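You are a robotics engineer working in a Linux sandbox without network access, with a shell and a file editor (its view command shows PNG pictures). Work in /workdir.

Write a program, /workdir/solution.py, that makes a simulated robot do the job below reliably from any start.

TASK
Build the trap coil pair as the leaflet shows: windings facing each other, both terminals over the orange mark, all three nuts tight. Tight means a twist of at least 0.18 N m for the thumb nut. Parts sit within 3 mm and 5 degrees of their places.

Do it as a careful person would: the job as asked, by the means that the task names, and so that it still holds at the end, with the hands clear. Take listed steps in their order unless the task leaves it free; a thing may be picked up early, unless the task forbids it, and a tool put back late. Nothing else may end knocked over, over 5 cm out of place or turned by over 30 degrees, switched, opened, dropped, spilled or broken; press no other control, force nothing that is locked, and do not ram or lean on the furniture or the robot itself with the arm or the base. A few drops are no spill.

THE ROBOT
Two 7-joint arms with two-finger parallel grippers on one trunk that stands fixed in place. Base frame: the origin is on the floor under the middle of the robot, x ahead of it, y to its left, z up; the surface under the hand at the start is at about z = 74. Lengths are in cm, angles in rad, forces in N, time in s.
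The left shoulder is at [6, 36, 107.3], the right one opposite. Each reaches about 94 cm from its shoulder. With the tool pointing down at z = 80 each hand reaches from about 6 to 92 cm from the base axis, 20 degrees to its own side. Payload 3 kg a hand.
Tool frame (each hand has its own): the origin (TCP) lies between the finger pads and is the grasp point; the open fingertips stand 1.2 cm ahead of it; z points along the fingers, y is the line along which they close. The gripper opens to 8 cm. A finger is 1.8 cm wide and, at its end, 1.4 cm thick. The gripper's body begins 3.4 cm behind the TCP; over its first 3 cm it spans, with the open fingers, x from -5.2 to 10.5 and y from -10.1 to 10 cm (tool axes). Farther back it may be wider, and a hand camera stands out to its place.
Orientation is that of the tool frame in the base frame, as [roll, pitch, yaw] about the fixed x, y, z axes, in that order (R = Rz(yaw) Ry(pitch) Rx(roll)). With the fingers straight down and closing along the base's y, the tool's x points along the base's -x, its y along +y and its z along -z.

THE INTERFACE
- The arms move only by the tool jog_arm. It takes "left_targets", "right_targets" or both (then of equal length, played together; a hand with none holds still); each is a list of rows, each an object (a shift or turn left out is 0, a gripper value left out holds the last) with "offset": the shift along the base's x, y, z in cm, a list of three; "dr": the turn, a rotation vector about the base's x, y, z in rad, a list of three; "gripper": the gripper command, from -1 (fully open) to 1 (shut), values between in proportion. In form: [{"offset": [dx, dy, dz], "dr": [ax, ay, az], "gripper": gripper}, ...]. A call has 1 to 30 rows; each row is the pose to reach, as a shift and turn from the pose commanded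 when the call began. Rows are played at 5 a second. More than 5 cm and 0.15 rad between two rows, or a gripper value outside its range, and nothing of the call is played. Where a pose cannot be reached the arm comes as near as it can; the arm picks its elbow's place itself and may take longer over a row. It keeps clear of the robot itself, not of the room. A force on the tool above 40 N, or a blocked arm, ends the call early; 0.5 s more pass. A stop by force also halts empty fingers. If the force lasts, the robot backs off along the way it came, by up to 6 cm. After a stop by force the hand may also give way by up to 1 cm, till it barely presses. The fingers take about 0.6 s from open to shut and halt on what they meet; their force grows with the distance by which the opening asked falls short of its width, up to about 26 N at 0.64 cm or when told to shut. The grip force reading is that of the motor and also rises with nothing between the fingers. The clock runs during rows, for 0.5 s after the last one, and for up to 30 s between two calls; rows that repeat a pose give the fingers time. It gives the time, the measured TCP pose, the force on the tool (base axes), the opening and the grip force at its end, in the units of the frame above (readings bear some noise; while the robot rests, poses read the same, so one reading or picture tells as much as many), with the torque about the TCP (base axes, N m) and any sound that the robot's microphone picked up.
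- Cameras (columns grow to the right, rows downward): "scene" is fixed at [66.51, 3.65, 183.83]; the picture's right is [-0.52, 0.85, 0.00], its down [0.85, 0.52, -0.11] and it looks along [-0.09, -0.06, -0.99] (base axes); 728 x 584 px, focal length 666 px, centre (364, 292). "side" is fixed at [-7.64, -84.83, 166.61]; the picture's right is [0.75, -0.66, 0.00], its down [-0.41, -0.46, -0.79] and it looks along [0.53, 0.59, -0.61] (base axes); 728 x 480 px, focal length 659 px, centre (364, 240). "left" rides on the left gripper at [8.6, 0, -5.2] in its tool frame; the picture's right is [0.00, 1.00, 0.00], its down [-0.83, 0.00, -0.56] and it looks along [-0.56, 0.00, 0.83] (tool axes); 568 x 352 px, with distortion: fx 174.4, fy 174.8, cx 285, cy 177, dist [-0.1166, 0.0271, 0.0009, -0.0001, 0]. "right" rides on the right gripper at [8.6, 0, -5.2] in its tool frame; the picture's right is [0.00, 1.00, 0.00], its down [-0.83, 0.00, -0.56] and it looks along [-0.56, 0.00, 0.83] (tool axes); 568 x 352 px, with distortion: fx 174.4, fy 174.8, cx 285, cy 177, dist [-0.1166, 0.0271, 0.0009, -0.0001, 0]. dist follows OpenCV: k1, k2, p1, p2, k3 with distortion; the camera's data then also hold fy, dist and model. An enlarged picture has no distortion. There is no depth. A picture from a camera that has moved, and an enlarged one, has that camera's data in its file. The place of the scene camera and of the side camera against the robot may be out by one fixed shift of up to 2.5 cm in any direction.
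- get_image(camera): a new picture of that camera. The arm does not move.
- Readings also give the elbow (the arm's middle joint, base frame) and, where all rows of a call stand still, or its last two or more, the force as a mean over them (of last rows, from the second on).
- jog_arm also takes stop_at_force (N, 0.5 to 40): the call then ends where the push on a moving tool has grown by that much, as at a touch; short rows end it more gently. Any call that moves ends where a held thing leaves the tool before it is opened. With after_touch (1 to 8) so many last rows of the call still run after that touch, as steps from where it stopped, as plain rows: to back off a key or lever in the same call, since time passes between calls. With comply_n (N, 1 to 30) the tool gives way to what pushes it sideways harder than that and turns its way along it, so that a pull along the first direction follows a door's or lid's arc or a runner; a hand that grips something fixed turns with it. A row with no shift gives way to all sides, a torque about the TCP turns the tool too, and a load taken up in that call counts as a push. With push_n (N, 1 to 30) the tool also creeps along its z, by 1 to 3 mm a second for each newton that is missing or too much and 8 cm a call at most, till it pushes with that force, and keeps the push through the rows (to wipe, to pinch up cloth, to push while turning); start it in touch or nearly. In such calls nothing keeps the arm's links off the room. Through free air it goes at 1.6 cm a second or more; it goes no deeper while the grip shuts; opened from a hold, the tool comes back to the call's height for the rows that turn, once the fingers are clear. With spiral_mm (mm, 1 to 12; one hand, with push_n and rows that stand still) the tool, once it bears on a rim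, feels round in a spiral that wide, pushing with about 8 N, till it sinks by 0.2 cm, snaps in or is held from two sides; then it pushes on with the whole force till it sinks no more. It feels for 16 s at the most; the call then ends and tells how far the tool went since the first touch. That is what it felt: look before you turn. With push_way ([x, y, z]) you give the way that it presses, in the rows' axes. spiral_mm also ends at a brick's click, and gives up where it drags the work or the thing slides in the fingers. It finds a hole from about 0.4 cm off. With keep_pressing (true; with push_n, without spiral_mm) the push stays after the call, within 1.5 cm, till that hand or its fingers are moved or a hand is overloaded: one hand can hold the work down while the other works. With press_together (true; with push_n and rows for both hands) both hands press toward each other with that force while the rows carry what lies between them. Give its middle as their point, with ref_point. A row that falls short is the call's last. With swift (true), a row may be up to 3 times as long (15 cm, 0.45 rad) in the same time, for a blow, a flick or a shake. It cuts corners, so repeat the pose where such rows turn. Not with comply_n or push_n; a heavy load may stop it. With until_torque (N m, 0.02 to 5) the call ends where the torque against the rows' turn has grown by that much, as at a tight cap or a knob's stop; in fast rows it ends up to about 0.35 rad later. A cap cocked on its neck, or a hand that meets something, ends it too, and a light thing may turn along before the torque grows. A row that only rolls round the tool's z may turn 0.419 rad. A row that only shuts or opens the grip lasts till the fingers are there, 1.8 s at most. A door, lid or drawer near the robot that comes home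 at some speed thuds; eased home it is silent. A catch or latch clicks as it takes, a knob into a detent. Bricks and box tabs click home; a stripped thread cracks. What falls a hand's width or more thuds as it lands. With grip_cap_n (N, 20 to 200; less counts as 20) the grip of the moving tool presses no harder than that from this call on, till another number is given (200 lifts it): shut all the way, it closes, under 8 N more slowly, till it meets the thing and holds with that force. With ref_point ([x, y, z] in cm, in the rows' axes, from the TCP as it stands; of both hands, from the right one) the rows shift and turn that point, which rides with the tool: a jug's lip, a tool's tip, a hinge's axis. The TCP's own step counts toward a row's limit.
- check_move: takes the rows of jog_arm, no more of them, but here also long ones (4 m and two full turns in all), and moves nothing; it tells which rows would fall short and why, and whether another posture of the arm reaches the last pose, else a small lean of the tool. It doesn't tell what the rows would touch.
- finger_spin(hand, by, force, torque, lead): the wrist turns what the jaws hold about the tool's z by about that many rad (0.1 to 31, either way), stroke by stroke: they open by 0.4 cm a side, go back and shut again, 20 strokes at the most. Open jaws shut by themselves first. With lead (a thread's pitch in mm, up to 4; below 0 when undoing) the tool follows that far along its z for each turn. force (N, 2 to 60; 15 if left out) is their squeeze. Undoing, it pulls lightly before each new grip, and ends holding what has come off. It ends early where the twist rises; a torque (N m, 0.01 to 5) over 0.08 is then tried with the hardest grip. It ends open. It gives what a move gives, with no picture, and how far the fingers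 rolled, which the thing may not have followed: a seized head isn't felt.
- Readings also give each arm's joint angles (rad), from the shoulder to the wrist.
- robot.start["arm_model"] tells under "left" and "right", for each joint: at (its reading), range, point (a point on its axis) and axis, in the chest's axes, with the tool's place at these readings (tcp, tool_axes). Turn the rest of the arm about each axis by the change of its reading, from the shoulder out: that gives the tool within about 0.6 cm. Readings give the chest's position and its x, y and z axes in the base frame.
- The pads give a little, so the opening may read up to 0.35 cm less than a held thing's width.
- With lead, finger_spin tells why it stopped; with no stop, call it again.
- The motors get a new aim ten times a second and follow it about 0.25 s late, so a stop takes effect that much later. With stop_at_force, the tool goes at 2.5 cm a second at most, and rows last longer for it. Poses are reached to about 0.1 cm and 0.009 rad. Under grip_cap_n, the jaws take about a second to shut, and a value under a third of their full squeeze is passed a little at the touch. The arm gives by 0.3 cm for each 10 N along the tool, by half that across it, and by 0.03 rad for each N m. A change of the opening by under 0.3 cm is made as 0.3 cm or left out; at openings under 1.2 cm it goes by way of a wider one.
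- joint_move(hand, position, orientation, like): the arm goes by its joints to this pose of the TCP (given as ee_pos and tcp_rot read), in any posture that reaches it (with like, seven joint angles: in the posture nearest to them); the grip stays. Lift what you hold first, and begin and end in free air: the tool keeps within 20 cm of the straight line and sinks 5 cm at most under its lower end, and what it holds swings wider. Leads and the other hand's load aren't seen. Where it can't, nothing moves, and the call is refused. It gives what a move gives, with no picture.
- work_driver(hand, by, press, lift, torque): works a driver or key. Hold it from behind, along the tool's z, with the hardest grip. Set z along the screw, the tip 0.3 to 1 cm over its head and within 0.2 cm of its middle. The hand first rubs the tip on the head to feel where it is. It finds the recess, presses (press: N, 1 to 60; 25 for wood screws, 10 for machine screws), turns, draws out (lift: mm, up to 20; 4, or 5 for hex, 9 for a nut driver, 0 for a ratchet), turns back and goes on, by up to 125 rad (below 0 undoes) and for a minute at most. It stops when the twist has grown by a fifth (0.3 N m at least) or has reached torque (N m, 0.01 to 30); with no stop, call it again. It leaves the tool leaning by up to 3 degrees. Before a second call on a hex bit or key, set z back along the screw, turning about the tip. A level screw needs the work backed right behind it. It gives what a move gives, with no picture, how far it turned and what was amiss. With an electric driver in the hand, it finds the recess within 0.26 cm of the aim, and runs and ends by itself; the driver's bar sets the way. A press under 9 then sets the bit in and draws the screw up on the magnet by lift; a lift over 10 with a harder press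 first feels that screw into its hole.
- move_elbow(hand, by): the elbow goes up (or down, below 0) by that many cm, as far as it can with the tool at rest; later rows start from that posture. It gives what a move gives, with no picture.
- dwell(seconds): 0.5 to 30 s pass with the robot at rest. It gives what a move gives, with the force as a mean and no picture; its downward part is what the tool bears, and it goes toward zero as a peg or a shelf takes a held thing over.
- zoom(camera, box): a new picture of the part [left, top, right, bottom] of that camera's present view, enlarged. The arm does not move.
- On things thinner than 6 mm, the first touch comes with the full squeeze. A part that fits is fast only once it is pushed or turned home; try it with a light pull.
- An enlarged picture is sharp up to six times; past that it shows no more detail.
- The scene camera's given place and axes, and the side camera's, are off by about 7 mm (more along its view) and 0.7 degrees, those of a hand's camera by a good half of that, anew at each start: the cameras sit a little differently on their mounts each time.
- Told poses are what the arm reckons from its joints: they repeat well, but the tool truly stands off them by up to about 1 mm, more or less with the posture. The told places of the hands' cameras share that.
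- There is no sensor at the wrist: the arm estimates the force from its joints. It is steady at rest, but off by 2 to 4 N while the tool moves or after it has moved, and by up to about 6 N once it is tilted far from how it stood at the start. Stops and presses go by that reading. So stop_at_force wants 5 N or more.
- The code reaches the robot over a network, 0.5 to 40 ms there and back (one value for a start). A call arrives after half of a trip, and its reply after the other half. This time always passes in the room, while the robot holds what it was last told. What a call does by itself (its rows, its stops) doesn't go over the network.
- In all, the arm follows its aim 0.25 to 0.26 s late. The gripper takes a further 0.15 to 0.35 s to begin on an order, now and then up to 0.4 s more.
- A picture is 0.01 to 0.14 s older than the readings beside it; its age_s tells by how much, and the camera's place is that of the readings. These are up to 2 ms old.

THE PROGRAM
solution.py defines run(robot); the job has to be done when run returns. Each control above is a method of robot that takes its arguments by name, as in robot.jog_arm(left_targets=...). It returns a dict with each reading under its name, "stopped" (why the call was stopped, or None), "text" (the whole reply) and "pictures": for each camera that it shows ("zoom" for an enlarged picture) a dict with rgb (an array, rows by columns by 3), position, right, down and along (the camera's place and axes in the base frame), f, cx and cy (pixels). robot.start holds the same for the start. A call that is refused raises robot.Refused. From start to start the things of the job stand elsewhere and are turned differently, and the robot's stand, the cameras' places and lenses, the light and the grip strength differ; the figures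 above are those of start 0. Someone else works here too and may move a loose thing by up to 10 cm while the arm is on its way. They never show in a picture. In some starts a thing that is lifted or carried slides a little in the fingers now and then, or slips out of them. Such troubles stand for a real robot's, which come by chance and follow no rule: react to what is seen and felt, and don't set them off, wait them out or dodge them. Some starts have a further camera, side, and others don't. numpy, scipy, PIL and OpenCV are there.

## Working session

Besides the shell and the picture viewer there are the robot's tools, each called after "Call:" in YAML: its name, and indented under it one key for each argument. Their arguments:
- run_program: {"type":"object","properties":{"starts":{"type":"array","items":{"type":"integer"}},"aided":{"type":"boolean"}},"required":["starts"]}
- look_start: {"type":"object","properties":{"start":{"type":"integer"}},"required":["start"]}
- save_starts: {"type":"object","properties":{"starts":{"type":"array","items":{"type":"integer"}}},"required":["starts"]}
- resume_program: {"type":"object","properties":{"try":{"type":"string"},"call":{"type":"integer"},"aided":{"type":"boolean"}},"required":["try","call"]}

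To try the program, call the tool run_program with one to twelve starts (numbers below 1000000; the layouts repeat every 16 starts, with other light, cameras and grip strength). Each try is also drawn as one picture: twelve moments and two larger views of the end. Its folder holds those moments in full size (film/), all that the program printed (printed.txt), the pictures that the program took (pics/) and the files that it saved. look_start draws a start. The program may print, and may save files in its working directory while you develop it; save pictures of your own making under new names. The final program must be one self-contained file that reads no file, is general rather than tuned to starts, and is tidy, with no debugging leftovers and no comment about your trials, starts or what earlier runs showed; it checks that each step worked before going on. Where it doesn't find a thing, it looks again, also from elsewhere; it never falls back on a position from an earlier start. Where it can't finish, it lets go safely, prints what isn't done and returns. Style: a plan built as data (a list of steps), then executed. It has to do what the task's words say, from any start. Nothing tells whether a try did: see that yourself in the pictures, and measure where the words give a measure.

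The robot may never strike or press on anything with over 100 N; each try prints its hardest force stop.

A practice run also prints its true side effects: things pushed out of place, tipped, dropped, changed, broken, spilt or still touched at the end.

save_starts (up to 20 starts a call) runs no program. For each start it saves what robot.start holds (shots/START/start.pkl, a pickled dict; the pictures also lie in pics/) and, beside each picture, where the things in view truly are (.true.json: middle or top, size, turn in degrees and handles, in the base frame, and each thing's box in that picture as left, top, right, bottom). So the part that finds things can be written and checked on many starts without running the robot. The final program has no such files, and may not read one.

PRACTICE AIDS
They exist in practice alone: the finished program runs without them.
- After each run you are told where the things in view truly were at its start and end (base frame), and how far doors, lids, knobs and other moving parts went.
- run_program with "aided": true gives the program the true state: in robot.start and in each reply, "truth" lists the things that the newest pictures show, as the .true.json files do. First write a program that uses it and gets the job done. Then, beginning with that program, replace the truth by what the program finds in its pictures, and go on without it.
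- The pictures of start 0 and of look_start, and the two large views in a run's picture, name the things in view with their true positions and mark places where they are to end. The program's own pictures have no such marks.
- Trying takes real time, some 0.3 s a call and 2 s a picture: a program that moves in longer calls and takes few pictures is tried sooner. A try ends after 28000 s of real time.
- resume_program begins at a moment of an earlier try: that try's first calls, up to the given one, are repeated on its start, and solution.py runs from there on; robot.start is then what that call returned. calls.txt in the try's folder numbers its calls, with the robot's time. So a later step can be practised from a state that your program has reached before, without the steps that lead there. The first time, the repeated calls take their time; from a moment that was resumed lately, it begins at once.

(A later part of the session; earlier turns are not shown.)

```bash
cd /workdir && cat parts/60_job.py parts/70_plan.py
```

```text
# ---------------------------------------------------------------- looking

FOUND, STILL_THERE = 0.47, 0.36  # least merit of a fit: of a new find, and of a thing where it is expected
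TIGHT, TIGHT_ENOUGH = 0.3, 0.23  # twist on a nut, in N m: as first asked, and the least where the fingers slip
PITCH = 1.0  # of a nut's thread, in mm
STROKES = (200 * DEG, 80 * DEG)  # of the wrist; the short one is for where room is lacking


class Job:
    def __init__(self, robot):
        self.robot, self.bench = robot, Bench()
        self.arms = [Arm(robot, side) for side in ("left", "right")]
        self.cameras = {arm: Camera(robot, arm.side, arm) for arm in self.arms}
        self.scene = Camera(robot, "scene")
        self.anchors = {}  # kind of coil: its pose as a hand's camera measured it

    def travel(self, arm, goal):
        """Go over everything to the level above a goal."""
        if self.bench.corner is None:
            return arm.move(goal)
        other = [(HAND, other.tool) for other in self.arms if other is not arm]
        for T in route(arm, goal, Obstacles(self.bench.bodies() + other)):
            arm.move(T, step=2.5 if arm.hold else ROW_SHIFT)

    def park(self):
        for arm in self.arms:
            if apart(arm.tool, arm.home) > 2:
                self.travel(arm, arm.home)
            arm.straighten()

    def lookouts(self):
        """The scene camera with both hands out of its way, then each hand's camera from above the bench."""
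        self.park()
        yield self.scene
        for (x, y), arm in itertools.product(((45, 12), (58, 20), (52, -4)), self.arms):
            self.travel(arm, tool_pose((x, y * arm.sign, TABLE + 27, 0, 0, np.pi)))
            yield self.cameras[arm]
            self.park()

    def survey(self, kinds=KINDS):
        """Bring the list of things up to date; what has gone from its place is looked for."""
        bench = self.bench
        for camera in self.lookouts():
            view = camera.view()
            if bench.corner is None:
                bench.corner = view.bench_corner()
            if bench.corner is None:
                continue
            if camera is self.scene:
                bench.things = [thing for thing in bench.things if self.confirm(view, thing)]
            for kind in kinds:
                self.search(camera, view, kind)
            if not any(bench.missing(kind) for kind in kinds):
                return self.park()
        raise Trouble("cannot find: " + ", ".join(kind.name for kind in kinds if bench.missing(kind)))

    def confirm(self, view, thing):
        """Whether the scene camera shows a thing where it was, or has no sight of that place."""
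        others = self.bench.bodies(thing)
        if thing.doubted or view.share_shown(*thing.body, others) < 0.15:
            return not thing.doubted
        span = (0.6, 0.6, 0, 0, 0, 0.04 * thing.shows_yaw)
        fit = view.fit(*thing.body, span, others)
        if merit(fit) < FOUND + 0.1:
            fit = self.scene.view(*thing.body).fit(*thing.body, span, others)
        if merit(fit) < (STILL_THERE if thing.kind is BASE_KIND else FOUND):
            return False
        thing.pose = fit.pose
        return True

    def search(self, camera, view, kind):
        """Add the missing things of a kind that this camera shows."""
        bench = self.bench
        if not bench.missing(kind):
            return
        shape = bench.assembly() if kind is BASE_KIND else kind.shape
        for T, play in self.guesses(view, kind, shape):
            others = bench.bodies()
            if view.share_shown(shape, T, others) < (0.1 if kind.sign else 0.45):
                continue
            fit = camera.view(shape, T, 2.5).fit(shape, T, (1.3, 1.3, 0, 0, 0, play * DEG), others, count=6,
                                                 loose=(0, 0, 2 * (shape.radius > 5), 0, 0, 0))
            if merit(fit) > FOUND:
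                ray = apply(fit.pose, shape.middle) - view.eye
                found = shift(*ray * (T[2, 3] - fit.pose[2, 3]) / ray[2]) @ fit.pose
                if bench.has_room(shape, found):
                    bench.things.append(Thing(kind, found, shape))
                if not bench.missing(kind):
                    return

    def guesses(self, view, kind, shape):
        """Poses at which a thing of this kind may be, each with the play of its yaw."""
        bench = self.bench
        if kind is SPACER_KIND:
            for stand, x in itertools.product(bench.of(STAND_KIND), PEGS):
                yield stand.pose @ shift(x, 0, STAND_TOP), 0
        xs, ys = bench.corner[0, 3] + np.arange(1, 53, 0.3), bench.corner[1, 3] + np.arange(1, 78, 0.3)
        for rest in kind.rests:
            poses = [turn(z=yaw * DEG) @ rest.pose for yaw in rest.yaws]
            for T in view.spots(kind.sign or shape, poses, xs, ys, bench.bodies(), kind.count + 3):
                yield T, rest.play

    def measure(self, arm, thing, span=1.3, rivals=()):
        """Fix a thing's pose with a hand's camera; `rivals` are other poses that it may turn out to have."""
        view, others = self.cameras[arm].view(*thing.body, span + 0.7), self.bench.bodies(thing) + arm.load()
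        fits = [view.fit(thing.shape, T, (span, span, 0, 0, 0, play), others)
                for T, play in [(thing.pose, 0.1 * thing.shows_yaw), *rivals]]
        fit = max(fits, key=merit)
        if merit(fit) < STILL_THERE:
            thing.doubted = True
            raise Trouble(f"the {thing.kind.name} is not where it was")
        thing.pose = fit.pose
        if fit is not fits[0]:
            raise Trouble(f"the {thing.kind.name} lies another way up than it seemed")

    def calibrate(self, side):
        """Find how a hand's camera truly sits, by rolling the hand above the nearer coil."""
        self.survey(COILS)
        arm = next(arm for arm in self.arms if arm.side == side)
        camera = self.cameras[arm]
        coil = max((self.bench.of(kind)[0] for kind in COILS), key=lambda thing: arm.sign * thing.pose[1, 3])
        yaw, views, poses = arm.middle_yaw(coil.pose @ DOWN), [], []
        for roll, height, span in ((0, 15, 5), (-90, 15, 2.5), (-90, 9.5, 2.5), (90, 9.5, 2.5), (90, 15, 2.5)):
            T = tool_pose((*coil.pose[:2, 3], TABLE + height, 0, 0, yaw + roll * DEG))
            if views:
                arm.move(T)
            else:
                self.travel(arm, T)
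            views.append(camera.view(*coil.body, span))
            fit = views[-1].fit(*coil.body, (span, span, 0, 0, 0, 0.1), loose=(0, 0, 1.5, 0.02, 0.02, 0), count=6)
            if merit(fit) < STILL_THERE:
                raise Trouble(f"the {coil.kind.name} is not where it was")
            poses.append(fit.pose)
            coil.pose = on_bench(poses[0])
        mount, coil.pose = fit_mount(views, poses, coil.shape)
        if min(merit(view.judge(*coil.body)) for view in views) < STILL_THERE:
            raise Trouble(f"the {side} camera's pictures do not agree")
        camera.mount, self.anchors[coil.kind] = mount, coil.pose

    def align_scene(self):
        """Find how the scene camera truly sits, from where the hands' cameras put the two coils."""
        self.bench.things = []
        self.survey(COILS)
        seen, true = (np.array([complex(*T[:2, 3]) for T in poses]) for poses in (
            [self.bench.of(kind)[0].pose for kind in COILS], [self.anchors[kind] for kind in COILS]))
        factor = (true[1] - true[0]) / (seen[1] - seen[0])
        if abs(factor - 1) > 0.07:
            self.calibrate("left")
            self.calibrate("right")
            raise Trouble("a coil was moved")
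        told = self.scene.seat
        foot = true[0] + factor * (complex(*told[:2, 3]) - seen[0])
        eye = foot.real, foot.imag, TABLE + abs(factor) * (told[2, 3] - TABLE)
        self.scene.mount = inv(told) @ pose(eye, (0, 0, np.angle(factor))) @ pose(rotvec=rotvec(told))
        self.bench = Bench()

    # ------------------------------------------------------------ handling

    def fit_in_hand(self, arm, guess, span, loose):
        """The held part's pose in the tool frame as the hand's camera shows it, or None where it does not.

        `span` and `loose` are in level axes, with y along the line on which the fingers close.
        """
        shape = arm.hold.kind.shape
        view = self.cameras[arm].view(shape, arm.tool @ guess, 1.2)
        frame = pose(arm.tool[:3, 3], (0, 0, np.arctan2(-arm.tool[0, 1], arm.tool[1, 1])))
        fit = max(view.fit(shape, arm.tool @ guess, span, loose=loose, frame=frame),
                  view.judge(shape, arm.tool @ guess), key=lambda fit: fit.edges)
        return inv(arm.tool) @ fit.pose if merit(fit) > STILL_THERE else None

    def check_grip(self, arm):
        """Take account of how the part has slid and tipped in the fingers; tells whether it was made out."""
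        hold, coil = arm.hold, arm.hold.kind in COILS
        seen = self.fit_in_hand(arm, hold.seen, (0, 0, 1.0, 0.2 * coil, 0.15, 0),
                                (0.05, 0.05, 0, 0.02, 0, 0.02 * coil))
        if seen is not None:
            hold.pose, hold.seen = seen @ inv(hold.seen) @ hold.pose, seen
        return seen is not None

    def approach(self, move):
        """Go down round a part, measuring it anew on the way, since it may have been moved."""
        arm, part, opening = move.arm, move.part, move.hold.width + 1.5
        grasp, name = inv(part.pose) @ move.grasp, part.kind.name
        arm.set_opening(opening)
        self.travel(arm, move.grasp)
        for span, rivals, height, step in ((1.3, part.look_alikes(), 2.8, 1.0), (0.8, (), 0.0, 0.3)):
            self.measure(arm, part, span, rivals)
            T = part.pose @ grasp
            if np.isinf(pick_site(self.bench, part).cost(arm, T, opening)):
                raise Trouble(f"there is no room to take the {name}")
            arm.move(raised(T, arm.tool[2, 3] - T[2, 3]))
            if arm.feel_down(T[2, 3] + height, 12, step):
                raise Trouble(f"the {arm.side} hand touched something on its way to the {name}")
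        arm.settle(T)
        return grasp

    def pick(self, move):
        arm, part, kind, coil = move.arm, move.part, move.part.kind, move.part.kind in COILS
        grasp = self.approach(move)
        arm.set_opening(0)
        if abs(arm.opening - move.hold.width) > 0.35:
            raise Trouble(f"the {arm.side} hand did not get hold of the {kind.name}")
        if coil:
            self.measure(arm, part, 0.4)
        held = inv(arm.tool) @ part.pose @ grasp @ move.hold.pose
        if not coil:
            held[1, 3] = move.hold.pose[1, 3]  # the fingers have centred it
        arm.hold = Hold(kind, held, move.hold.width)
        self.bench.things.remove(part)
        arm.hold.seen = self.fit_in_hand(arm, held, (0.15, 0.15, 0.15, 0, 0, 0), (0, 0, 0, 0.01, 0.01, 0.01 * coil))
        if arm.hold.seen is None:
            raise Trouble(f"the {kind.name} does not sit right in the {arm.side} hand")
        arm.move(raised(arm.tool, 2.5), step=0.7)

    def aim(self, arm, target):
        """The best place of a target for the held part."""
        place = target.best(arm, arm.hold)[1]
        if place is None:
            raise Trouble(f"the {arm.hold.kind.name} cannot be put in its place as it is held")
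        return place

    def look_past_load(self, arm):
        """Shift the hand, if need be, until its camera sees enough of the base beside what it holds."""
        base, view, options = self.bench.base, self.cameras[arm].view(), []
        obstacles = Obstacles(self.bench.bodies())
        for x, y in itertools.product((0, -4, -8), (0, 5, -5)):
            step = shift(*arm.tool[:2, :2] @ (x, y))
            T = step @ arm.tool
            if np.isfinite(arm.strain(T)) and leg_gap(arm, arm.tool, T, obstacles) > 0.8:
                shown = view.share_shown(base.shape, inv(step) @ base.pose, arm.load())
                options.append((shown - 0.03 * np.hypot(x, y), T))
        if options:
            arm.move(max(options, key=lambda option: option[0])[1], step=2.5)

    def insert(self, arm, seat):
        """Bring the held part over its seat and lower it until it rests there."""
        bench, hold, kind = self.bench, arm.hold, arm.hold.kind
        place = inv(bench.base.pose) @ self.aim(arm, seat_target(bench, kind, seat))
        self.travel(arm, bench.base.pose @ place @ inv(hold.pose))
        if kind in COILS:
            self.look_past_load(arm)
        self.measure(arm, bench.base)
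        if not self.check_grip(arm):
            raise Trouble(f"the {kind.name} does not sit right in the {arm.side} hand")
        goal = bench.base.pose @ place @ inv(hold.pose)
        if np.isinf(Site(bench, bench.base).cost(arm, goal, hold.width + 1.1)):
            raise Trouble(f"the hand has no room at the place of the {kind.name}")
        self.travel(arm, goal)
        entry = kind.entry - seat[2, 3]
        if arm.feel_down(goal[2, 3] + entry + 0.6, 10, step=1.0):
            raise Trouble(f"the {kind.name} touched something above its place")
        arm.settle(raised(goal, entry + 0.6), hold.pose[:3, 3])
        self.work_down(arm, bench.base.pose @ place, entry)

    def work_down(self, arm, place, entry):
        """Lower the held part to its place; it meets its guide `entry` above that."""
        hold, force, options, stuck = arm.hold, 7, {}, 0

        def short():
            return (arm.tool @ hold.pose)[2, 3] - place[2, 3]

        while stuck < 5:
            before = short()
            if not arm.feel_down(arm.tool[2, 3] - before - 0.7, force, **options):
                raise Trouble(f"the {hold.kind.name} finds nothing to rest on")
            if short() < 0.35 or self.check_grip(arm) and short() < 0.35:
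                return
            stuck = stuck + 1 if short() > before - 0.2 else 0
            if stuck in (1, 3) and short() > entry - 0.5:
                arm.jog([{}] * 3, push_n=7, spiral_mm=4, push_way=[0, 0, -1])
            force, options = (12 + 2 * stuck, {"comply_n": 4}) if short() < entry - 0.5 else (10, {})
        raise Trouble(f"the {hold.kind.name} does not go down")

    def release(self, arm):
        """Let go of the held part and take the hand up from it."""
        width, arm.hold = arm.hold.width, None
        arm.set_opening(width + 1.1)
        arm.move(raised(arm.tool, 2.0), step=0.7)
        arm.move(at_level(arm, raised(arm.tool, 3.0)), step=1.5)

    def put_down(self, arm, target):
        """Set the held part on the mat."""
        goal = self.aim(arm, target) @ inv(arm.hold.pose)
        self.travel(arm, goal)
        if not arm.feel_down(goal[2, 3] + 1.0, 10, step=1.0):
            arm.feel_down(goal[2, 3] - 0.3, 6, step=0.2)
        self.release(arm)

    def rearrange(self, parts, seat):
        """Move a part that no hand can bring straight to its seat to where and how it is better to take."""
        kind = parts[0].kind
        for (k, rest), part in itertools.product(enumerate(kind.rests), parts):
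            bench = self.bench.without(part)
            onward = bench_target(bench, kind, kind.rests[k - 1]) if k else seat_target(bench, kind, seat)
            target = bench_target(bench, kind, rest, lambda place: best_move(
                bench, self.arms, Thing(kind, place, kind.shape), onward).cost)
            move = best_move(self.bench, self.arms, part, target)
            if move.arm:
                self.pick(move)
                return self.put_down(move.arm, target)
        raise Trouble(f"neither hand can take the {kind.name}")

    def next_move(self, kind, seat):
        """A move to the seat for one of the parts of a kind, the far ones first, since they fit fewer seats."""
        bench = self.bench
        for _ in range(4):
            self.survey()
            parts = sorted(bench.of(kind), key=lambda part: -np.hypot(*part.pose[:2, 3]))
            parts = [part for part in parts if bench.lies_on_base(part)] or parts
            for part in parts:
                move = best_move(bench, self.arms, part, seat_target(bench.without(part), kind, seat))
                if move.arm:
                    return move
            self.rearrange(parts, seat)
        raise Trouble(f"no hand can bring the {kind.name} to its place")

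    def hover(self, point):
        """Bring a free hand above a point to turn a nut there; returns the arm, its first pose and its stroke."""
        site, options = Site(self.bench, self.bench.base), []
        for arm, stroke, middle in itertools.product(self.arms, STROKES, np.array([0, -35, 35, -90, 90]) * DEG):
            yaw = arm.middle_yaw(pose(point) @ DOWN) + middle
            sweep = [tool_pose((*point, 0, 0, yaw + roll)) for roll in np.linspace(stroke / 2, -stroke / 2, 11)]
            cost = max(arm.strain(T) + site.cost(arm, T, 4.0) for T in sweep) + 15 / stroke
            options.append((cost, arm, sweep[0], sweep[-1], stroke))
        for cost, arm, first, last, stroke in sorted(options, key=lambda option: option[0]):
            if np.isfinite(cost) and arm.reaches(at_level(arm, first), first, last):
                arm.set_opening(4.0)
                self.travel(arm, first)
                return arm, first, stroke
        raise Trouble("neither hand has room to turn the nut")

    def height_over_seat(self, arm, name, kind, seat):
        """How far above its seat the hand's camera shows a part to be; None where it does not show it."""
        base, camera, rest = self.bench.base, self.cameras[arm], self.bench.assembly(but=name)
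        fit = camera.view(*base.body, 1.0).fit(rest, base.pose, (0.6, 0.6, 0, 0, 0, 0.05),
                                               [(kind.shape, base.pose @ seat)])
        if merit(fit) > STILL_THERE:
            base.pose = fit.pose
        T = raised(base.pose @ seat, 0.3)
        fit = camera.view(kind.shape, T, 1.5).fit(kind.shape, T, (0, 0, 0.9, 0, 0, 0), [(rest, base.pose)],
                                                  loose=(0.03, 0.03, 0, 0.01, 0.01, 0))
        return (inv(base.pose @ seat) @ fit.pose)[2, 3] if merit(fit) > STILL_THERE else None

    def spin(self, arm, T, height, stroke, twist):
        """Turn a nut down by `height`, to where T grips it, and somewhat on; tells whether it bore the twist."""
        arm.move(at_level(arm, raised(T, height)))
        if arm.feel_down(T[2, 3] + height, 12, step=0.6):
            raise Trouble(f"the {arm.side} hand touched something on its way to the nut")
        drop, borne = PITCH / 10 * stroke / (2 * np.pi), False
        for left in np.arange(height, -2 * drop, -drop):
            arm.move(raised(T, max(0.0, left)))
            arm.settle(raised(T, max(0.0, left)))
            arm.read(self.robot.finger_spin(hand=arm.side, by=stroke, force=60, torque=twist, lead=PITCH))
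            borne |= "rose to the torque" in arm.stopped
        arm.move(raised(arm.tool, 4.0), step=1.0)
        self.travel(arm, T)
        return borne

    # ------------------------------------------------------------ steps

    def mount(self, name, kind, seat):
        """Bring a part of this kind to a seat, given in the base's frame."""
        bench, move = self.bench, self.next_move(kind, seat)
        self.pick(move)
        self.insert(move.arm, seat)
        self.release(move.arm)
        height = self.height_over_seat(move.arm, name, kind, seat)
        if height is None or height > 0.25:
            bench.things.append(Thing(kind, raised(bench.base.pose @ seat, height or 0), kind.shape))
            raise Trouble(f"{name} is not down in its place")
        bench.seat(name, kind, seat)

    def tighten(self, name):
        """Run a nut down its stud and tighten it."""
        bench = self.bench
        self.survey()
        home = shift(*bench.seated[name][1][:2, 3], STACK_TOP)
        arm, T, stroke = self.hover(apply(bench.base.pose @ home, (0, 0, 1.4)))
        grasp, twist, borne = inv(bench.base.pose) @ T, TIGHT, False
        for _ in range(7):
            height = self.height_over_seat(arm, name, NUT_KIND, home)
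            if height is None:
                raise Trouble(f"{name} is not on its stud")
            bench.seat(name, NUT_KIND, raised(home, height))
            if height < 0.15:
                if borne:
                    return bench.seat(name, NUT_KIND, home)
                twist = max(TIGHT_ENOUGH, twist - 0.03)
            borne = self.spin(arm, bench.base.pose @ grasp, max(0.0, height), stroke, twist)
        raise Trouble(f"{name} does not come tight on the coil")

    def make_safe(self):
        """Put down what is held and take the hands up, open."""
        for arm in self.arms:
            if arm.hold:
                kind, (body,) = arm.hold.kind, arm.load()
                arm.move(at_level(arm, arm.tool, arm.hold), step=0.7)
                targets = [bench_target(self.bench, kind, rest) for rest in kind.rests + [Rest(body[1])]]
                self.put_down(arm, next((target for target in targets if target.best(arm, arm.hold)[0] < np.inf),
                                        targets[0]))
            elif lowest(arm.bodies(arm.tool)) < LEVEL - 1:
                if arm.opening < 3.0:
                    arm.set_opening(3.6)
                arm.move(at_level(arm, arm.tool), step=1.0)


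# ---------------------------------------------------------------- the plan

NUT_START = STUD_TOP - 1.0  # a nut slides this far down before its thread takes
ATTEMPTS = 7

Step = namedtuple("Step", "title action arguments")


def mount_step(name, kind, x=0.0, y=0.0, z=0.0):
    return Step(f"put on {name}", Job.mount, (name, kind, shift(x, y, z)))


PLAN = [
    Step("calibrate the left camera", Job.calibrate, ("left",)),
    Step("calibrate the right camera", Job.calibrate, ("right",)),
    Step("align the scene camera", Job.align_scene, ()),
    mount_step("the lower coil", LOWER_COIL, z=PLATE_TOP),
    mount_step("the cell", CELL_KIND, z=POCKET_FLOOR),
    *(mount_step(f"spacer {k}", SPACER_KIND, *stud, PLATE_TOP + FLANGE) for k, stud in enumerate(STUDS, 1)),
    mount_step("the upper coil", UPPER_COIL, z=STACK_TOP - COIL_HEIGHT),
    *(mount_step(f"nut {k}", NUT_KIND, *stud, NUT_START) for k, stud in enumerate(STUDS, 1)),
    *(Step(f"tighten nut {k}", Job.tighten, (f"nut {k}",)) for k in (1, 2, 3)),
    Step("take the hands away", Job.park, ()),
]


def attempt(title, action, *arguments):
    try:
        action(*arguments)
    except (Trouble, arguments[0].robot.Refused) as trouble:
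        print(f"{title}: {trouble}")
        return False
    return True


def carry_out(job, step):
    for _ in range(ATTEMPTS):
        if attempt(step.title, step.action, job, *step.arguments):
            return True
        any(attempt("making safe", Job.make_safe, job) for _ in range(3))
    return False


def run(robot):
    job = Job(robot)
    for done, step in enumerate(PLAN):
        if not carry_out(job, step):
            attempt("taking the hands away", Job.park, job)
            print("Not done: " + "; ".join(step.title for step in PLAN[done:]))
            return
    print("The coil pair is built.")
```

```bash
cd /workdir && cat dev/hook.py && grep -n "TROUBLE\|SLIP\|SHORT" runs/017_start*/log.txt | cut -c1-220
```

```text
# ======== dev only
import os, pickle, time, traceback, sys, warnings
warnings.simplefilter('ignore')
np.set_printoptions(precision=2, suppress=True, linewidth=200)
_L = {'n': 0, 'clock': 0.0, 'truth': None, 'f': None}
def log(*a):
    if _L['f'] is None: _L['f'] = open('log.txt', 'w')
    print(f"[{_L['clock']:.0f}]", *a, file=_L['f'], flush=True)
def desc(T): return None if T is None else f"{T[:3,3]} {Rotation.from_matrix(T[:3,:3]).as_euler('xyz',degrees=True).round(1)}"
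def _name(shape):
    for k in KINDS:
        if k.shape is shape: return k.name.replace(' ', '_')
    return 'assembly'
def _overlay(view, shape, T, others):
    im = view.rgb.copy()
    if T is None: return im
    p, w = view.contour(shape, T, others, 5)
    if not len(p): return im
    W = apply(T, p); slack = max(1, .04 * view.pixels_per_cm(apply(T, shape.middle)))
    n, o, s = view.edge_offsets(W, w @ T[:3, :3].T, slack + .5)
    for q, ok in zip(view.project(W), (s > 0) & (abs(o) < slack)):
        cv2.circle(im, tuple(np.round(q * 16).astype(int).tolist()), 10, (0, 255, 255) if ok else (255, 0, 0), -1, cv2.LINE_AA, 4)
    return im
_fit = View.fit
def _fit2(self, shape, T, span, others=(), **kw):
    t = time.process_time(); f = _fit(self, shape, T, span, others, **kw); who = sys._getframe(1).f_code.co_name
    if who == 'confirm' and merit(f) > FOUND + .1: return f
    _L['n'] += 1; tag = f"{_L['n']:03d}_{who}_{_name(shape)}"
    cv2.imwrite(f'dbg_{tag}.jpg', _overlay(self, shape, f.pose if f.pose is not None else T, others)[..., ::-1])
    d = '' if f.pose is None else f"d{f.pose[:3,3]-T[:3,3]} r{np.degrees(rotvec(f.pose@inv(T))).round(1)}"
    log(' fit', tag, desc(f.pose), d, f'e{f.edges:.2f} c{f.colour:.2f} s{f.seen:.2f} m{merit(f):.2f} {time.process_time()-t:.1f}s')
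    if SAVE:
        pickle.dump(dict(pic=self.pic, mount=inv(self.told) @ self.camera, mat=self.mat, tool=self.blockers[0][1] if self.blockers else None, opening=self.opening,
                     name=_name(shape), seated=[(k.name, S) for k, S in _L['job'].bench.seated.values()], T=T, span=span, kw=kw, fit=tuple(f), truth=self.truth,
                     others=[(_name(s) if s is not FIXTURES else 'fixtures', P) for s, P in others]), open(f'dbg_{tag}.pkl', 'wb'))
    return f
View.fit = _fit2
_vinit = View.__init__
def _vinit2(self, picture, *a): _vinit(self, picture, *a); self.pic = picture; self.truth = _L['truth']; self.opening = None
View.__init__ = _vinit2
_cview = Camera.view
def _cview2(self, *a, **k):
    v = _cview(self, *a, **k); v.opening = self.arm.opening if self.arm else None; return v
Camera.view = _cview2
class _Robot:
    def __init__(s, r): s._r = r; s.start = r.start; s.Refused = r.Refused
    def __getattr__(s, name):
        def call(**kw):
            r = getattr(s._r, name)(**kw); _L['clock'] = r.get('clock', _L['clock']); _L['truth'] = r.get('truth')
            if name == 'check_move':
                _L['checks'] = _L.get('checks', 0) + 1
                if 'fall short' in r['text']: log('  veto', r['text'][:170].replace('\n', ' '))
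            if name == 'joint_move': log('  joint_move', kw['hand'], r['stopped'], r[kw['hand'] + '_joint angles'])
            if name in ('jog_arm', 'finger_spin'):
                _L['text'] = r['text']
                h = kw.get('hand') or ('left' if 'left_targets' in kw else 'right'); rows = kw.get(h + '_targets', [])
                o = {k: v for k, v in kw.items() if not k.endswith('targets')}
                extra = [l for l in r['text'].split('\n') if not l.startswith(('clock', 'left', 'right', 'chest', 'stops so far', 'stopped')) and l.strip()]
                if o or r['stopped'] or extra or (rows and 'gripper' in rows[0]) or VERBOSE:
                    log('  ', h[0], len(rows), o or '', r[h + '_ee_pos'], r[h + '_tcp_rot'], 'F', r[h + '_ft_force'], 'Tz', r[h + '_ft_torque'][2], 'op', r[h + '_opening'], (r['stopped'] or '')[:75].replace('the force on the tool changed by as much as was asked', 'TOUCH'), str(extra)[:300] if extra else '', r[h + '_joint angles'] if name == 'finger_spin' else '', _nuts() if name == 'finger_spin' else '')
            return r
        return call
def _wrap(cls, name, show=None):
    f = getattr(cls, name)
    def g(self, *a, **k):
        log(name, show(self, *a) if show else ''); return f(self, *a, **k)
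    setattr(cls, name, g)
_wrap(Job, 'pick', lambda s, m: f"{m.arm.side} {m.part.kind.name} {desc(m.part.pose)} tool {m.arm.coordinates(m.grasp)}")
for _n in ('insert', 'release', 'put_down', 'rearrange'): _wrap(Job, _n)
_cg = Job.check_grip
def _cg2(self, arm):
    hold = arm.hold; old = hold.seen; ok = _cg(self, arm); m = hold.kind.shape.middle
    log('  grip change', hold.kind.name, ok, apply(hold.seen, m) - apply(old, m), np.degrees(rotvec(hold.seen @ inv(old))).round(1), 'held', apply(arm.tool @ hold.pose, m), _near(apply(arm.tool @ hold.pose, m)))
    return ok
Job.check_grip = _cg2
def _near(p):
    c = [t for t in (_L['truth'] or []) if 'centre' in t]
    if not c: return ''
    t = min(c, key=lambda t: np.linalg.norm(t['centre'] - p)); return f"true {t['name']} {t['centre']} y{t.get('yaw')} t{t.get('tilt')}"
_of = Job.height_over_seat
def _of2(self, arm, name, kind, seat):
    o = _of(self, arm, name, kind, seat); log('  height', kind.name, o and round(o, 2), _nuts() if kind is NUT_KIND else ''); return o
Job.height_over_seat = _of2
def _nuts(word='nut'): return ' '.join(f"{t['centre']}y{t.get('yaw')}t{t.get('tilt')}" for t in (_L['truth'] or []) if word in t['name'] and 'stand' not in t['name'] and 'centre' in t)
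_gl = Arm.glide
def _gl2(self, T, step, **o):
    _gl(self, T, step, **o)
    if not self.stopped and (np.linalg.norm(self.tool[:3, 3] - T[:3, 3]) > 0.5 or turned_by(self.tool, T) > 0.04):
        log('  SHORT', self.coordinates(T), self.coordinates(self.tool), 'str %.1f' % self.stretch(T), [l for l in _L['text'].split('\n') if l.startswith(self.side + '_j') or not l.startswith(('clock', 'left', 'right', 'chest'))])
Arm.glide = _gl2
_rd = Arm.read
def _rd2(self, reply):
    hold = self.hold
    try: _rd(self, reply)
    except Trouble:
        log('SLIP', hold.kind.name, 'tool', self.coordinates(self.tool), 'since grip %.1f' % (_L['clock'] - _L.get('t0', 0)), 'from', _L.get('p0'), [f.name for f in traceback.extract_stack()[::-1][2:7]])
        _L['job'].robot.dwell(seconds=1.5); _L['job'].cameras[self].view(); log('SLIP now', _nuts({'lower coil': 'trap', 'upper coil': 'trap'}.get(hold.kind.name, hold.kind.name)))
        raise
    if self.hold is None: _L['t0'] = _L['clock']; _L['p0'] = self.tool[:3, 3]
Arm.read = _rd2
_fm = fit_mount
def fit_mount(*a):
    m, T = _fm(*a); log('mount', m[:3, 3], np.degrees(rotvec(m)), desc(T)); return m, T
_bm = best_move
def best_move(*a):
    t = time.process_time(); m = _bm(*a)
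    if a[2] in a[0].things: log(f'best_move {time.process_time()-t:.1f}s cost {m.cost:.1f} checks', _L.get('checks'))
    return m
_attempt = attempt
def attempt(title, action, *arguments):
    _L['job'] = arguments[0]; log('==', title)
    def act(*a):
        try: action(*a)
        except Exception as e: log('TROUBLE', repr(e), ' < '.join(f.name for f in traceback.extract_tb(e.__traceback__)[::-1][:5])); raise
    return _attempt(title, act, *arguments)
_run = run
def run(robot):
    _run(_Robot(robot)); log('end')
SAVE, VERBOSE = True, False
runs/017_start0/log.txt:42:[83] TROUBLE Trouble('the lower coil is not where it was') measure < approach < pick < g < mount
runs/017_start0/log.txt:157:[338] SLIP spacer tool [64.51 10.62 91.8   0.    0.01  1.84] since grip 5.1 from [67.39 14.81 80.62] ['glide', '_gl2', 'move', 'travel', 'insert']
runs/017_start0/log.txt:158:[340] SLIP now [62.1, -4.0, 79.1]y-122.0t0 [54.1, 3.0, 79.1]y-130.0t0 [66.5, 13.7, 77.9]y-59.0t2
runs/017_start0/log.txt:159:[340] TROUBLE Trouble('the spacer slipped out of the left hand') read < _rd2 < jog < glide < _gl2
runs/017_start1/log.txt:75:[149] SLIP cell tool [ 80.45 -24.96  90.94   0.07  -0.17   3.55] since grip 3.6 from [ 80.43 -25.    79.18] ['glide', '_gl2', 'move', 'travel', 'insert']
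runs/017_start1/log.txt:76:[151] SLIP now [76.5, -29.7, 75.4]y151.0t94
runs/017_start1/log.txt:77:[151] TROUBLE Trouble('the cell slipped out of the right hand') read < _rd2 < jog < glide < _gl2
runs/017_start13/log.txt:72:[153] SLIP cell tool [54.83  8.72 81.68 -0.1  -0.14  2.48] since grip 1.6 from [54.87  8.75 79.18] ['glide', '_gl2', 'move', 'pick', 'g']
runs/017_start13/log.txt:73:[155] SLIP now [54.7, 8.9, 76.8]y-38.0t0
runs/017_start13/log.txt:74:[155] TROUBLE Trouble('the cell slipped out of the left hand') read < _rd2 < jog < glide < _gl2
runs/017_start13/log.txt:264:[558] SLIP nut tool [68.56 -4.95 87.54  0.13  0.19  5.61] since grip 5.6 from [70.67 -6.54 75.59] ['glide', '_gl2', 'move', 'travel', 'insert']
runs/017_start13/log.txt:265:[560] SLIP now [53.0, -5.4, 84.0]y117.0t0 [62.1, -11.1, 84.0]y54.0t0 [69.6, -5.7, 74.7]y-176.0t0
runs/017_start13/log.txt:266:[560] TROUBLE Trouble('the nut slipped out of the right hand') read < _rd2 < jog < glide < _gl2
runs/017_start13/log.txt:281:[591] TROUBLE Trouble('the nut does not sit right in the right hand') pick < g < mount < act
runs/017_start13/log.txt:285:[604] SLIP nut tool [ 75.96 -21.97  83.55  -0.42   0.     4.71] since grip 12.5 from [69.58 -5.78 75.65] ['glide', '_gl2', 'feel_down', 'put_down', 'g']
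runs/017_start13/log.txt:286:[606] SLIP now [53.0, -5.4, 84.0]y117.0t0 [62.1, -11.1, 84.0]y54.0t0 [75.9, -21.9, 74.7]y-75.0t0
runs/017_start13/log.txt:287:[606] TROUBLE Trouble('the nut slipped out of the right hand') read < _rd2 < jog < glide < _gl2
runs/017_start5/log.txt:93:[187]   SHORT [68.31 -8.39 79.42 -0.01  0.    5.22] [68.31 -8.4  80.1  -0.01  0.    5.22] str 59.9 ['right_joint angles: [0.211, 0.789, 0.236, 1.642, -0.257, 0.747, -1.511]']
runs/017_start5/log.txt:94:[187] TROUBLE Trouble('the cell finds nothing to rest on') work_down < insert < g < mount < act
runs/017_start5/log.txt:247:[510]   SHORT [65.4  -3.02 84.   -0.    0.01  5.21] [65.4  -3.02 84.63 -0.    0.    5.21] str 59.4 ['right_joint angles: [0.367, 0.686, 0.161, 1.677, -0.141, 0.794, -1.48]']
runs/017_start5/log.txt:248:[510] TROUBLE Trouble('the nut finds nothing to rest on') work_down < insert < g < mount < act
runs/017_start5/log.txt:308:[611] TROUBLE Trouble('the nut is not where it was') measure < approach < pick < g < mount
```

```bash
cd /workdir && sed -n '80,110p;236,262p' runs/017_start5/log.txt | cut -c1-230
```

```text
[160] insert 
[166]  fit 050_measure_assembly [68.37 -8.49 74.  ] [ 0.   0.  29.6] d[-0.02  0.11  0.  ] r[0. 0. 1.] e0.77 c0.66 s0.86 m0.62 0.7s
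[166]  fit 051_fit_in_hand_cell [68.53 -8.54 85.94] [ -0.9  -0.3 118.5] d[ 0.    0.03 -0.03] r[ 0.5 -0.   0. ] e0.85 c0.91 s0.96 m0.81 0.1s
[166]   grip change cell True [-0.01 -0.01  0.03] [ 0.3 -0.4 -0. ] held [68.57 -8.54 88.74] true science cell [68.5, -8.7, 88.8] y29.0 t1
[175]    r 13 {'stop_at_force': 10} [68.42, -8.49, 81.3] [3.14, 0.0, -1.053] F [-0.4, 0.3, -0.5] Tz -0.25 op 2.36    
[179]    r 8 {'stop_at_force': 7} [68.43, -8.53, 80.66] [3.128, -0.007, -1.052] F [-0.7, 1.6, 0.0] Tz -0.33 op 2.36 stopped in row 5 (right hand): the force on the tool changed by as much as    
[179]  fit 052_fit_in_hand_cell [68.55 -8.5  75.41] [ -0.3  -0.  119.5] d[ 0.01 -0.01  0.03] r[ 0.2 -0.   0. ] e0.82 c0.85 s0.96 m0.75 0.1s
[179]   grip change cell True [ 0.02 -0.   -0.03] [ 0.1 -0.2 -0. ] held [68.6  -8.49 78.21] true science cell [68.5, -8.7, 78.3] y30.0 t1
[180]    r 7 {'stop_at_force': 10} [68.46, -8.52, 80.66] [3.129, -0.007, -1.053] F [0.1, 0.8, 0.0] Tz -0.34 op 2.36 stopped in row 4 (right hand): the force on the tool changed by as much as    
[180]  fit 053_fit_in_hand_cell [68.58 -8.49 75.41] [ -0.4  -0.1 119.5] d[ 0.   -0.01  0.01] r[ 0.1  0.  -0. ] e0.81 c0.86 s0.96 m0.74 0.1s
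[180]   grip change cell True [0. 0. 0.] [-0. -0. -0.] held [68.63 -8.47 78.21] true science cell [68.5, -8.6, 78.3] y30.0 t1
[186]    r 3 {'push_n': 7, 'spiral_mm': 4, 'push_way': [0, 0, -1]} [68.31, -8.39, 80.11] [3.133, -0.008, -1.059] F [-0.6, 0.4, 1.2] Tz -0.29 op 2.36 stopped in row 3 (right hand): it sank and bears again, or is held from two ['the
[187]    r 5 {'stop_at_force': 14, 'comply_n': 4} [68.31, -8.4, 80.1] [3.134, -0.006, -1.06] F [-0.3, 0.2, 7.2] Tz -0.33 op 2.36    
[187]   SHORT [68.31 -8.39 79.42 -0.01  0.    5.22] [68.31 -8.4  80.1  -0.01  0.    5.22] str 59.9 ['right_joint angles: [0.211, 0.789, 0.236, 1.642, -0.257, 0.747, -1.511]']
[187] TROUBLE Trouble('the cell finds nothing to rest on') work_down < insert < g < mount < act
[187] == making safe
[191] put_down 
[201]    r 14 {'stop_at_force': 10} [49.25, -16.72, 80.28] [3.131, -0.009, -1.562] F [1.0, 0.0, -1.2] Tz -0.29 op 2.36    
[204]    r 10 {'stop_at_force': 6} [49.25, -16.65, 79.21] [3.131, -0.009, -1.562] F [-0.8, -1.0, 0.5] Tz -0.26 op 2.36 stopped in row 9 (right hand): the force on the tool changed by as much as    
[204] release 
[205]    r 2  [49.25, -16.65, 79.21] [3.131, -0.009, -1.571] F [-0.6, -0.9, 0.1] Tz -0.32 op 3.48    
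[209] == put on the cell
[213]   joint_move right None [-0.169, -0.515, -0.262, 2.651, -0.155, 0.993, -0.318]
[213]  fit 054_confirm_assembly [68.39 -8.62 74.  ] [ 0.   0.  28.5] d[ 0.02 -0.13  0.  ] r[ 0.   0.  -1.1] e0.77 c0.48 s1.00 m0.53 0.4s
[213]  fit 055_confirm_assembly [68.38 -8.61 74.  ] [ 0.   0.  28.6] d[ 0.02 -0.11  0.  ] r[ 0.  0. -1.] e0.71 c0.55 s1.00 m0.52 0.5s
[213]  fit 056_search_cell [ 49.31 -16.87  74.  ] [ 0.   0.  -0.6] d[0.26 0.08 0.  ] r[ 0.   0.  -0.6] e0.70 c0.83 s1.00 m0.63 0.3s
[213] best_move 0.2s cost 1.1 checks 45
[213] pick right cell [ 49.31 -16.87  74.  ] [ 0.   0.  -0.6] tool [ 49.31 -16.87  79.2    0.     0.     4.7 ]
[217]    r 2  [40.01, -52.01, 104.02] [-3.138, 0.001, 3.138] F [0.3, 0.7, 0.3] Tz -0.28 op 3.88    
[221]  fit 057_measure_cell [ 49.27 -16.73  74.  ] [0.  0.  0.4] d[-0.04  0.13  0.  ] r[0. 0. 1.] e0.73 c0.87 s1.00 m0.67 0.2s
[225]    r 9 {'stop_at_force': 12} [49.1, -16.81, 81.92] [-3.141, -0.005, -1.569] F [-0.2, 1.0, -0.1] Tz -0.16 op 3.88    
[497]  fit 101_fit_in_hand_nut [65.49 -3.1  85.93] [ -0.6  -0.3 118.4] d[-0.    0.02 -0.02] r[ 0.3 -0.5 -0. ] e0.89 c1.00 s0.96 m0.89 0.0s
[497]   grip change nut True [-0.02 -0.    0.02] [ 0.6 -0.1  0. ] held [65.6  -3.11 86.64] true thumb nut [65.5, -3.3, 86.7] y-175.0 t1
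[502]    r 5 {'stop_at_force': 10} [65.52, -3.06, 86.29] [3.13, 0.0, -1.068] F [0.4, 1.4, 1.0] Tz -0.29 op 2.52    
[504]    r 9 {'stop_at_force': 7} [65.49, -3.04, 85.51] [3.13, 0.0, -1.068] F [-0.1, 1.6, -0.3] Tz -0.17 op 2.52 stopped in row 5 (right hand): the force on the tool changed by as much as    
[504]  fit 102_fit_in_hand_nut [65.55 -2.93 84.1 ] [ -0.   -0.9 118.9] d[-0.03  0.03 -0.01] r[0.9 0.4 0. ] e0.83 c1.00 s0.96 m0.83 0.0s
[504]   grip change nut True [-0.03  0.01  0.01] [ 0. -1. -0.] held [65.67 -2.94 84.81] true thumb nut [65.5, -3.2, 84.9] y-174.0 t1
[506]    r 7 {'stop_at_force': 10} [65.49, -3.04, 85.48] [3.13, 0.0, -1.068] F [0.2, 1.7, -0.4] Tz -0.19 op 2.52 stopped in row 4 (right hand): the force on the tool changed by as much as    
[506]  fit 103_fit_in_hand_nut [65.53 -2.91 84.08] [  0.2  -1.6 118.9] d[-0.02  0.02  0.  ] r[0.6 0.5 0. ] e0.82 c0.99 s0.96 m0.81 0.0s
[506]   grip change nut True [-0.02  0.01 -0.  ] [-0.2 -0.8 -0. ] held [65.66 -2.93 84.78] true thumb nut [65.5, -3.2, 84.9] y-173.0 t1
[508]    r 3 {'push_n': 7, 'spiral_mm': 4, 'push_way': [0, 0, -1]} [65.4, -3.02, 84.64] [3.133, 0.0, -1.07] F [0.4, 0.9, -0.9] Tz -0.1 op 2.5 stopped in row 3 (right hand): it sank and bears again, or is held from two ['the right 
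[510]    r 5 {'stop_at_force': 14, 'comply_n': 4} [65.4, -3.02, 84.63] [3.138, 0.0, -1.07] F [0.1, 0.2, 5.3] Tz -0.13 op 2.5    
[510]   SHORT [65.4  -3.02 84.   -0.    0.01  5.21] [65.4  -3.02 84.63 -0.    0.    5.21] str 59.4 ['right_joint angles: [0.367, 0.686, 0.161, 1.677, -0.141, 0.794, -1.48]']
[510] TROUBLE Trouble('the nut finds nothing to rest on') work_down < insert < g < mount < act
[510] == making safe
[512] put_down 
[523]    r 15 {'stop_at_force': 10} [49.26, -22.86, 76.41] [3.133, -0.028, -2.094] F [-0.5, 2.3, 0.1] Tz -0.16 op 2.46    
[525]    r 10 {'stop_at_force': 6} [49.28, -22.87, 75.43] [3.133, -0.028, -2.094] F [-0.4, 0.2, -0.7] Tz -0.22 op 2.46 stopped in row 8 (right hand): the force on the tool changed by as much as    
[525] release 
[526]    r 2  [49.28, -22.86, 75.42] [3.133, -0.028, -2.094] F [-0.5, 0.5, -0.1] Tz -0.24 op 3.56    
[530] == put on nut 1
[535]  fit 104_search_nut [80.75 24.75 74.  ] [0. 0. 0.] d[0.8 1.5 0. ] r[0. 0. 0.] e0.07 c0.12 s1.00 m0.03 0.2s
[535]  fit 105_search_nut [67.81 24.71 74.  ] [0. 0. 0.] d[-1.34  1.46  0.  ] r[0. 0. 0.] e0.07 c0.12 s1.00 m0.04 0.2s
[535]  fit 106_search_nut [76.31 24.74 74.  ] [0. 0. 0.] d[-0.94  1.49  0.  ] r[0. 0. 0.] e0.06 c0.12 s1.00 m0.03 0.2s
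[535]  fit 107_search_nut [65.56 23.77 74.  ] [0. 0. 0.] d[-0.59  0.52  0.  ] r[0. 0. 0.] e0.06 c0.45 s1.00 m0.04 0.2s
[535]  fit 108_search_nut [82.95 24.74 74.  ] [0. 0. 0.] d[-0.9   1.49  0.  ] r[0. 0. 0.] e0.07 c0.12 s1.00 m0.03 0.2s
[535]  fit 109_search_nut [88.88 24.03 74.  ] [0. 0. 0.] d[-0.97  0.78  0.  ] r[0. 0. 0.] e0.13 c0.35 s1.00 m0.08 0.2s
[535]  fit 110_search_nut [78.21 23.12 75.27] [88.7 90.   0. ] d[1.36 0.47 0.  ] r[  0.    0.  -88.7] e0.16 c0.34 s1.00 m0.10 0.3s
```

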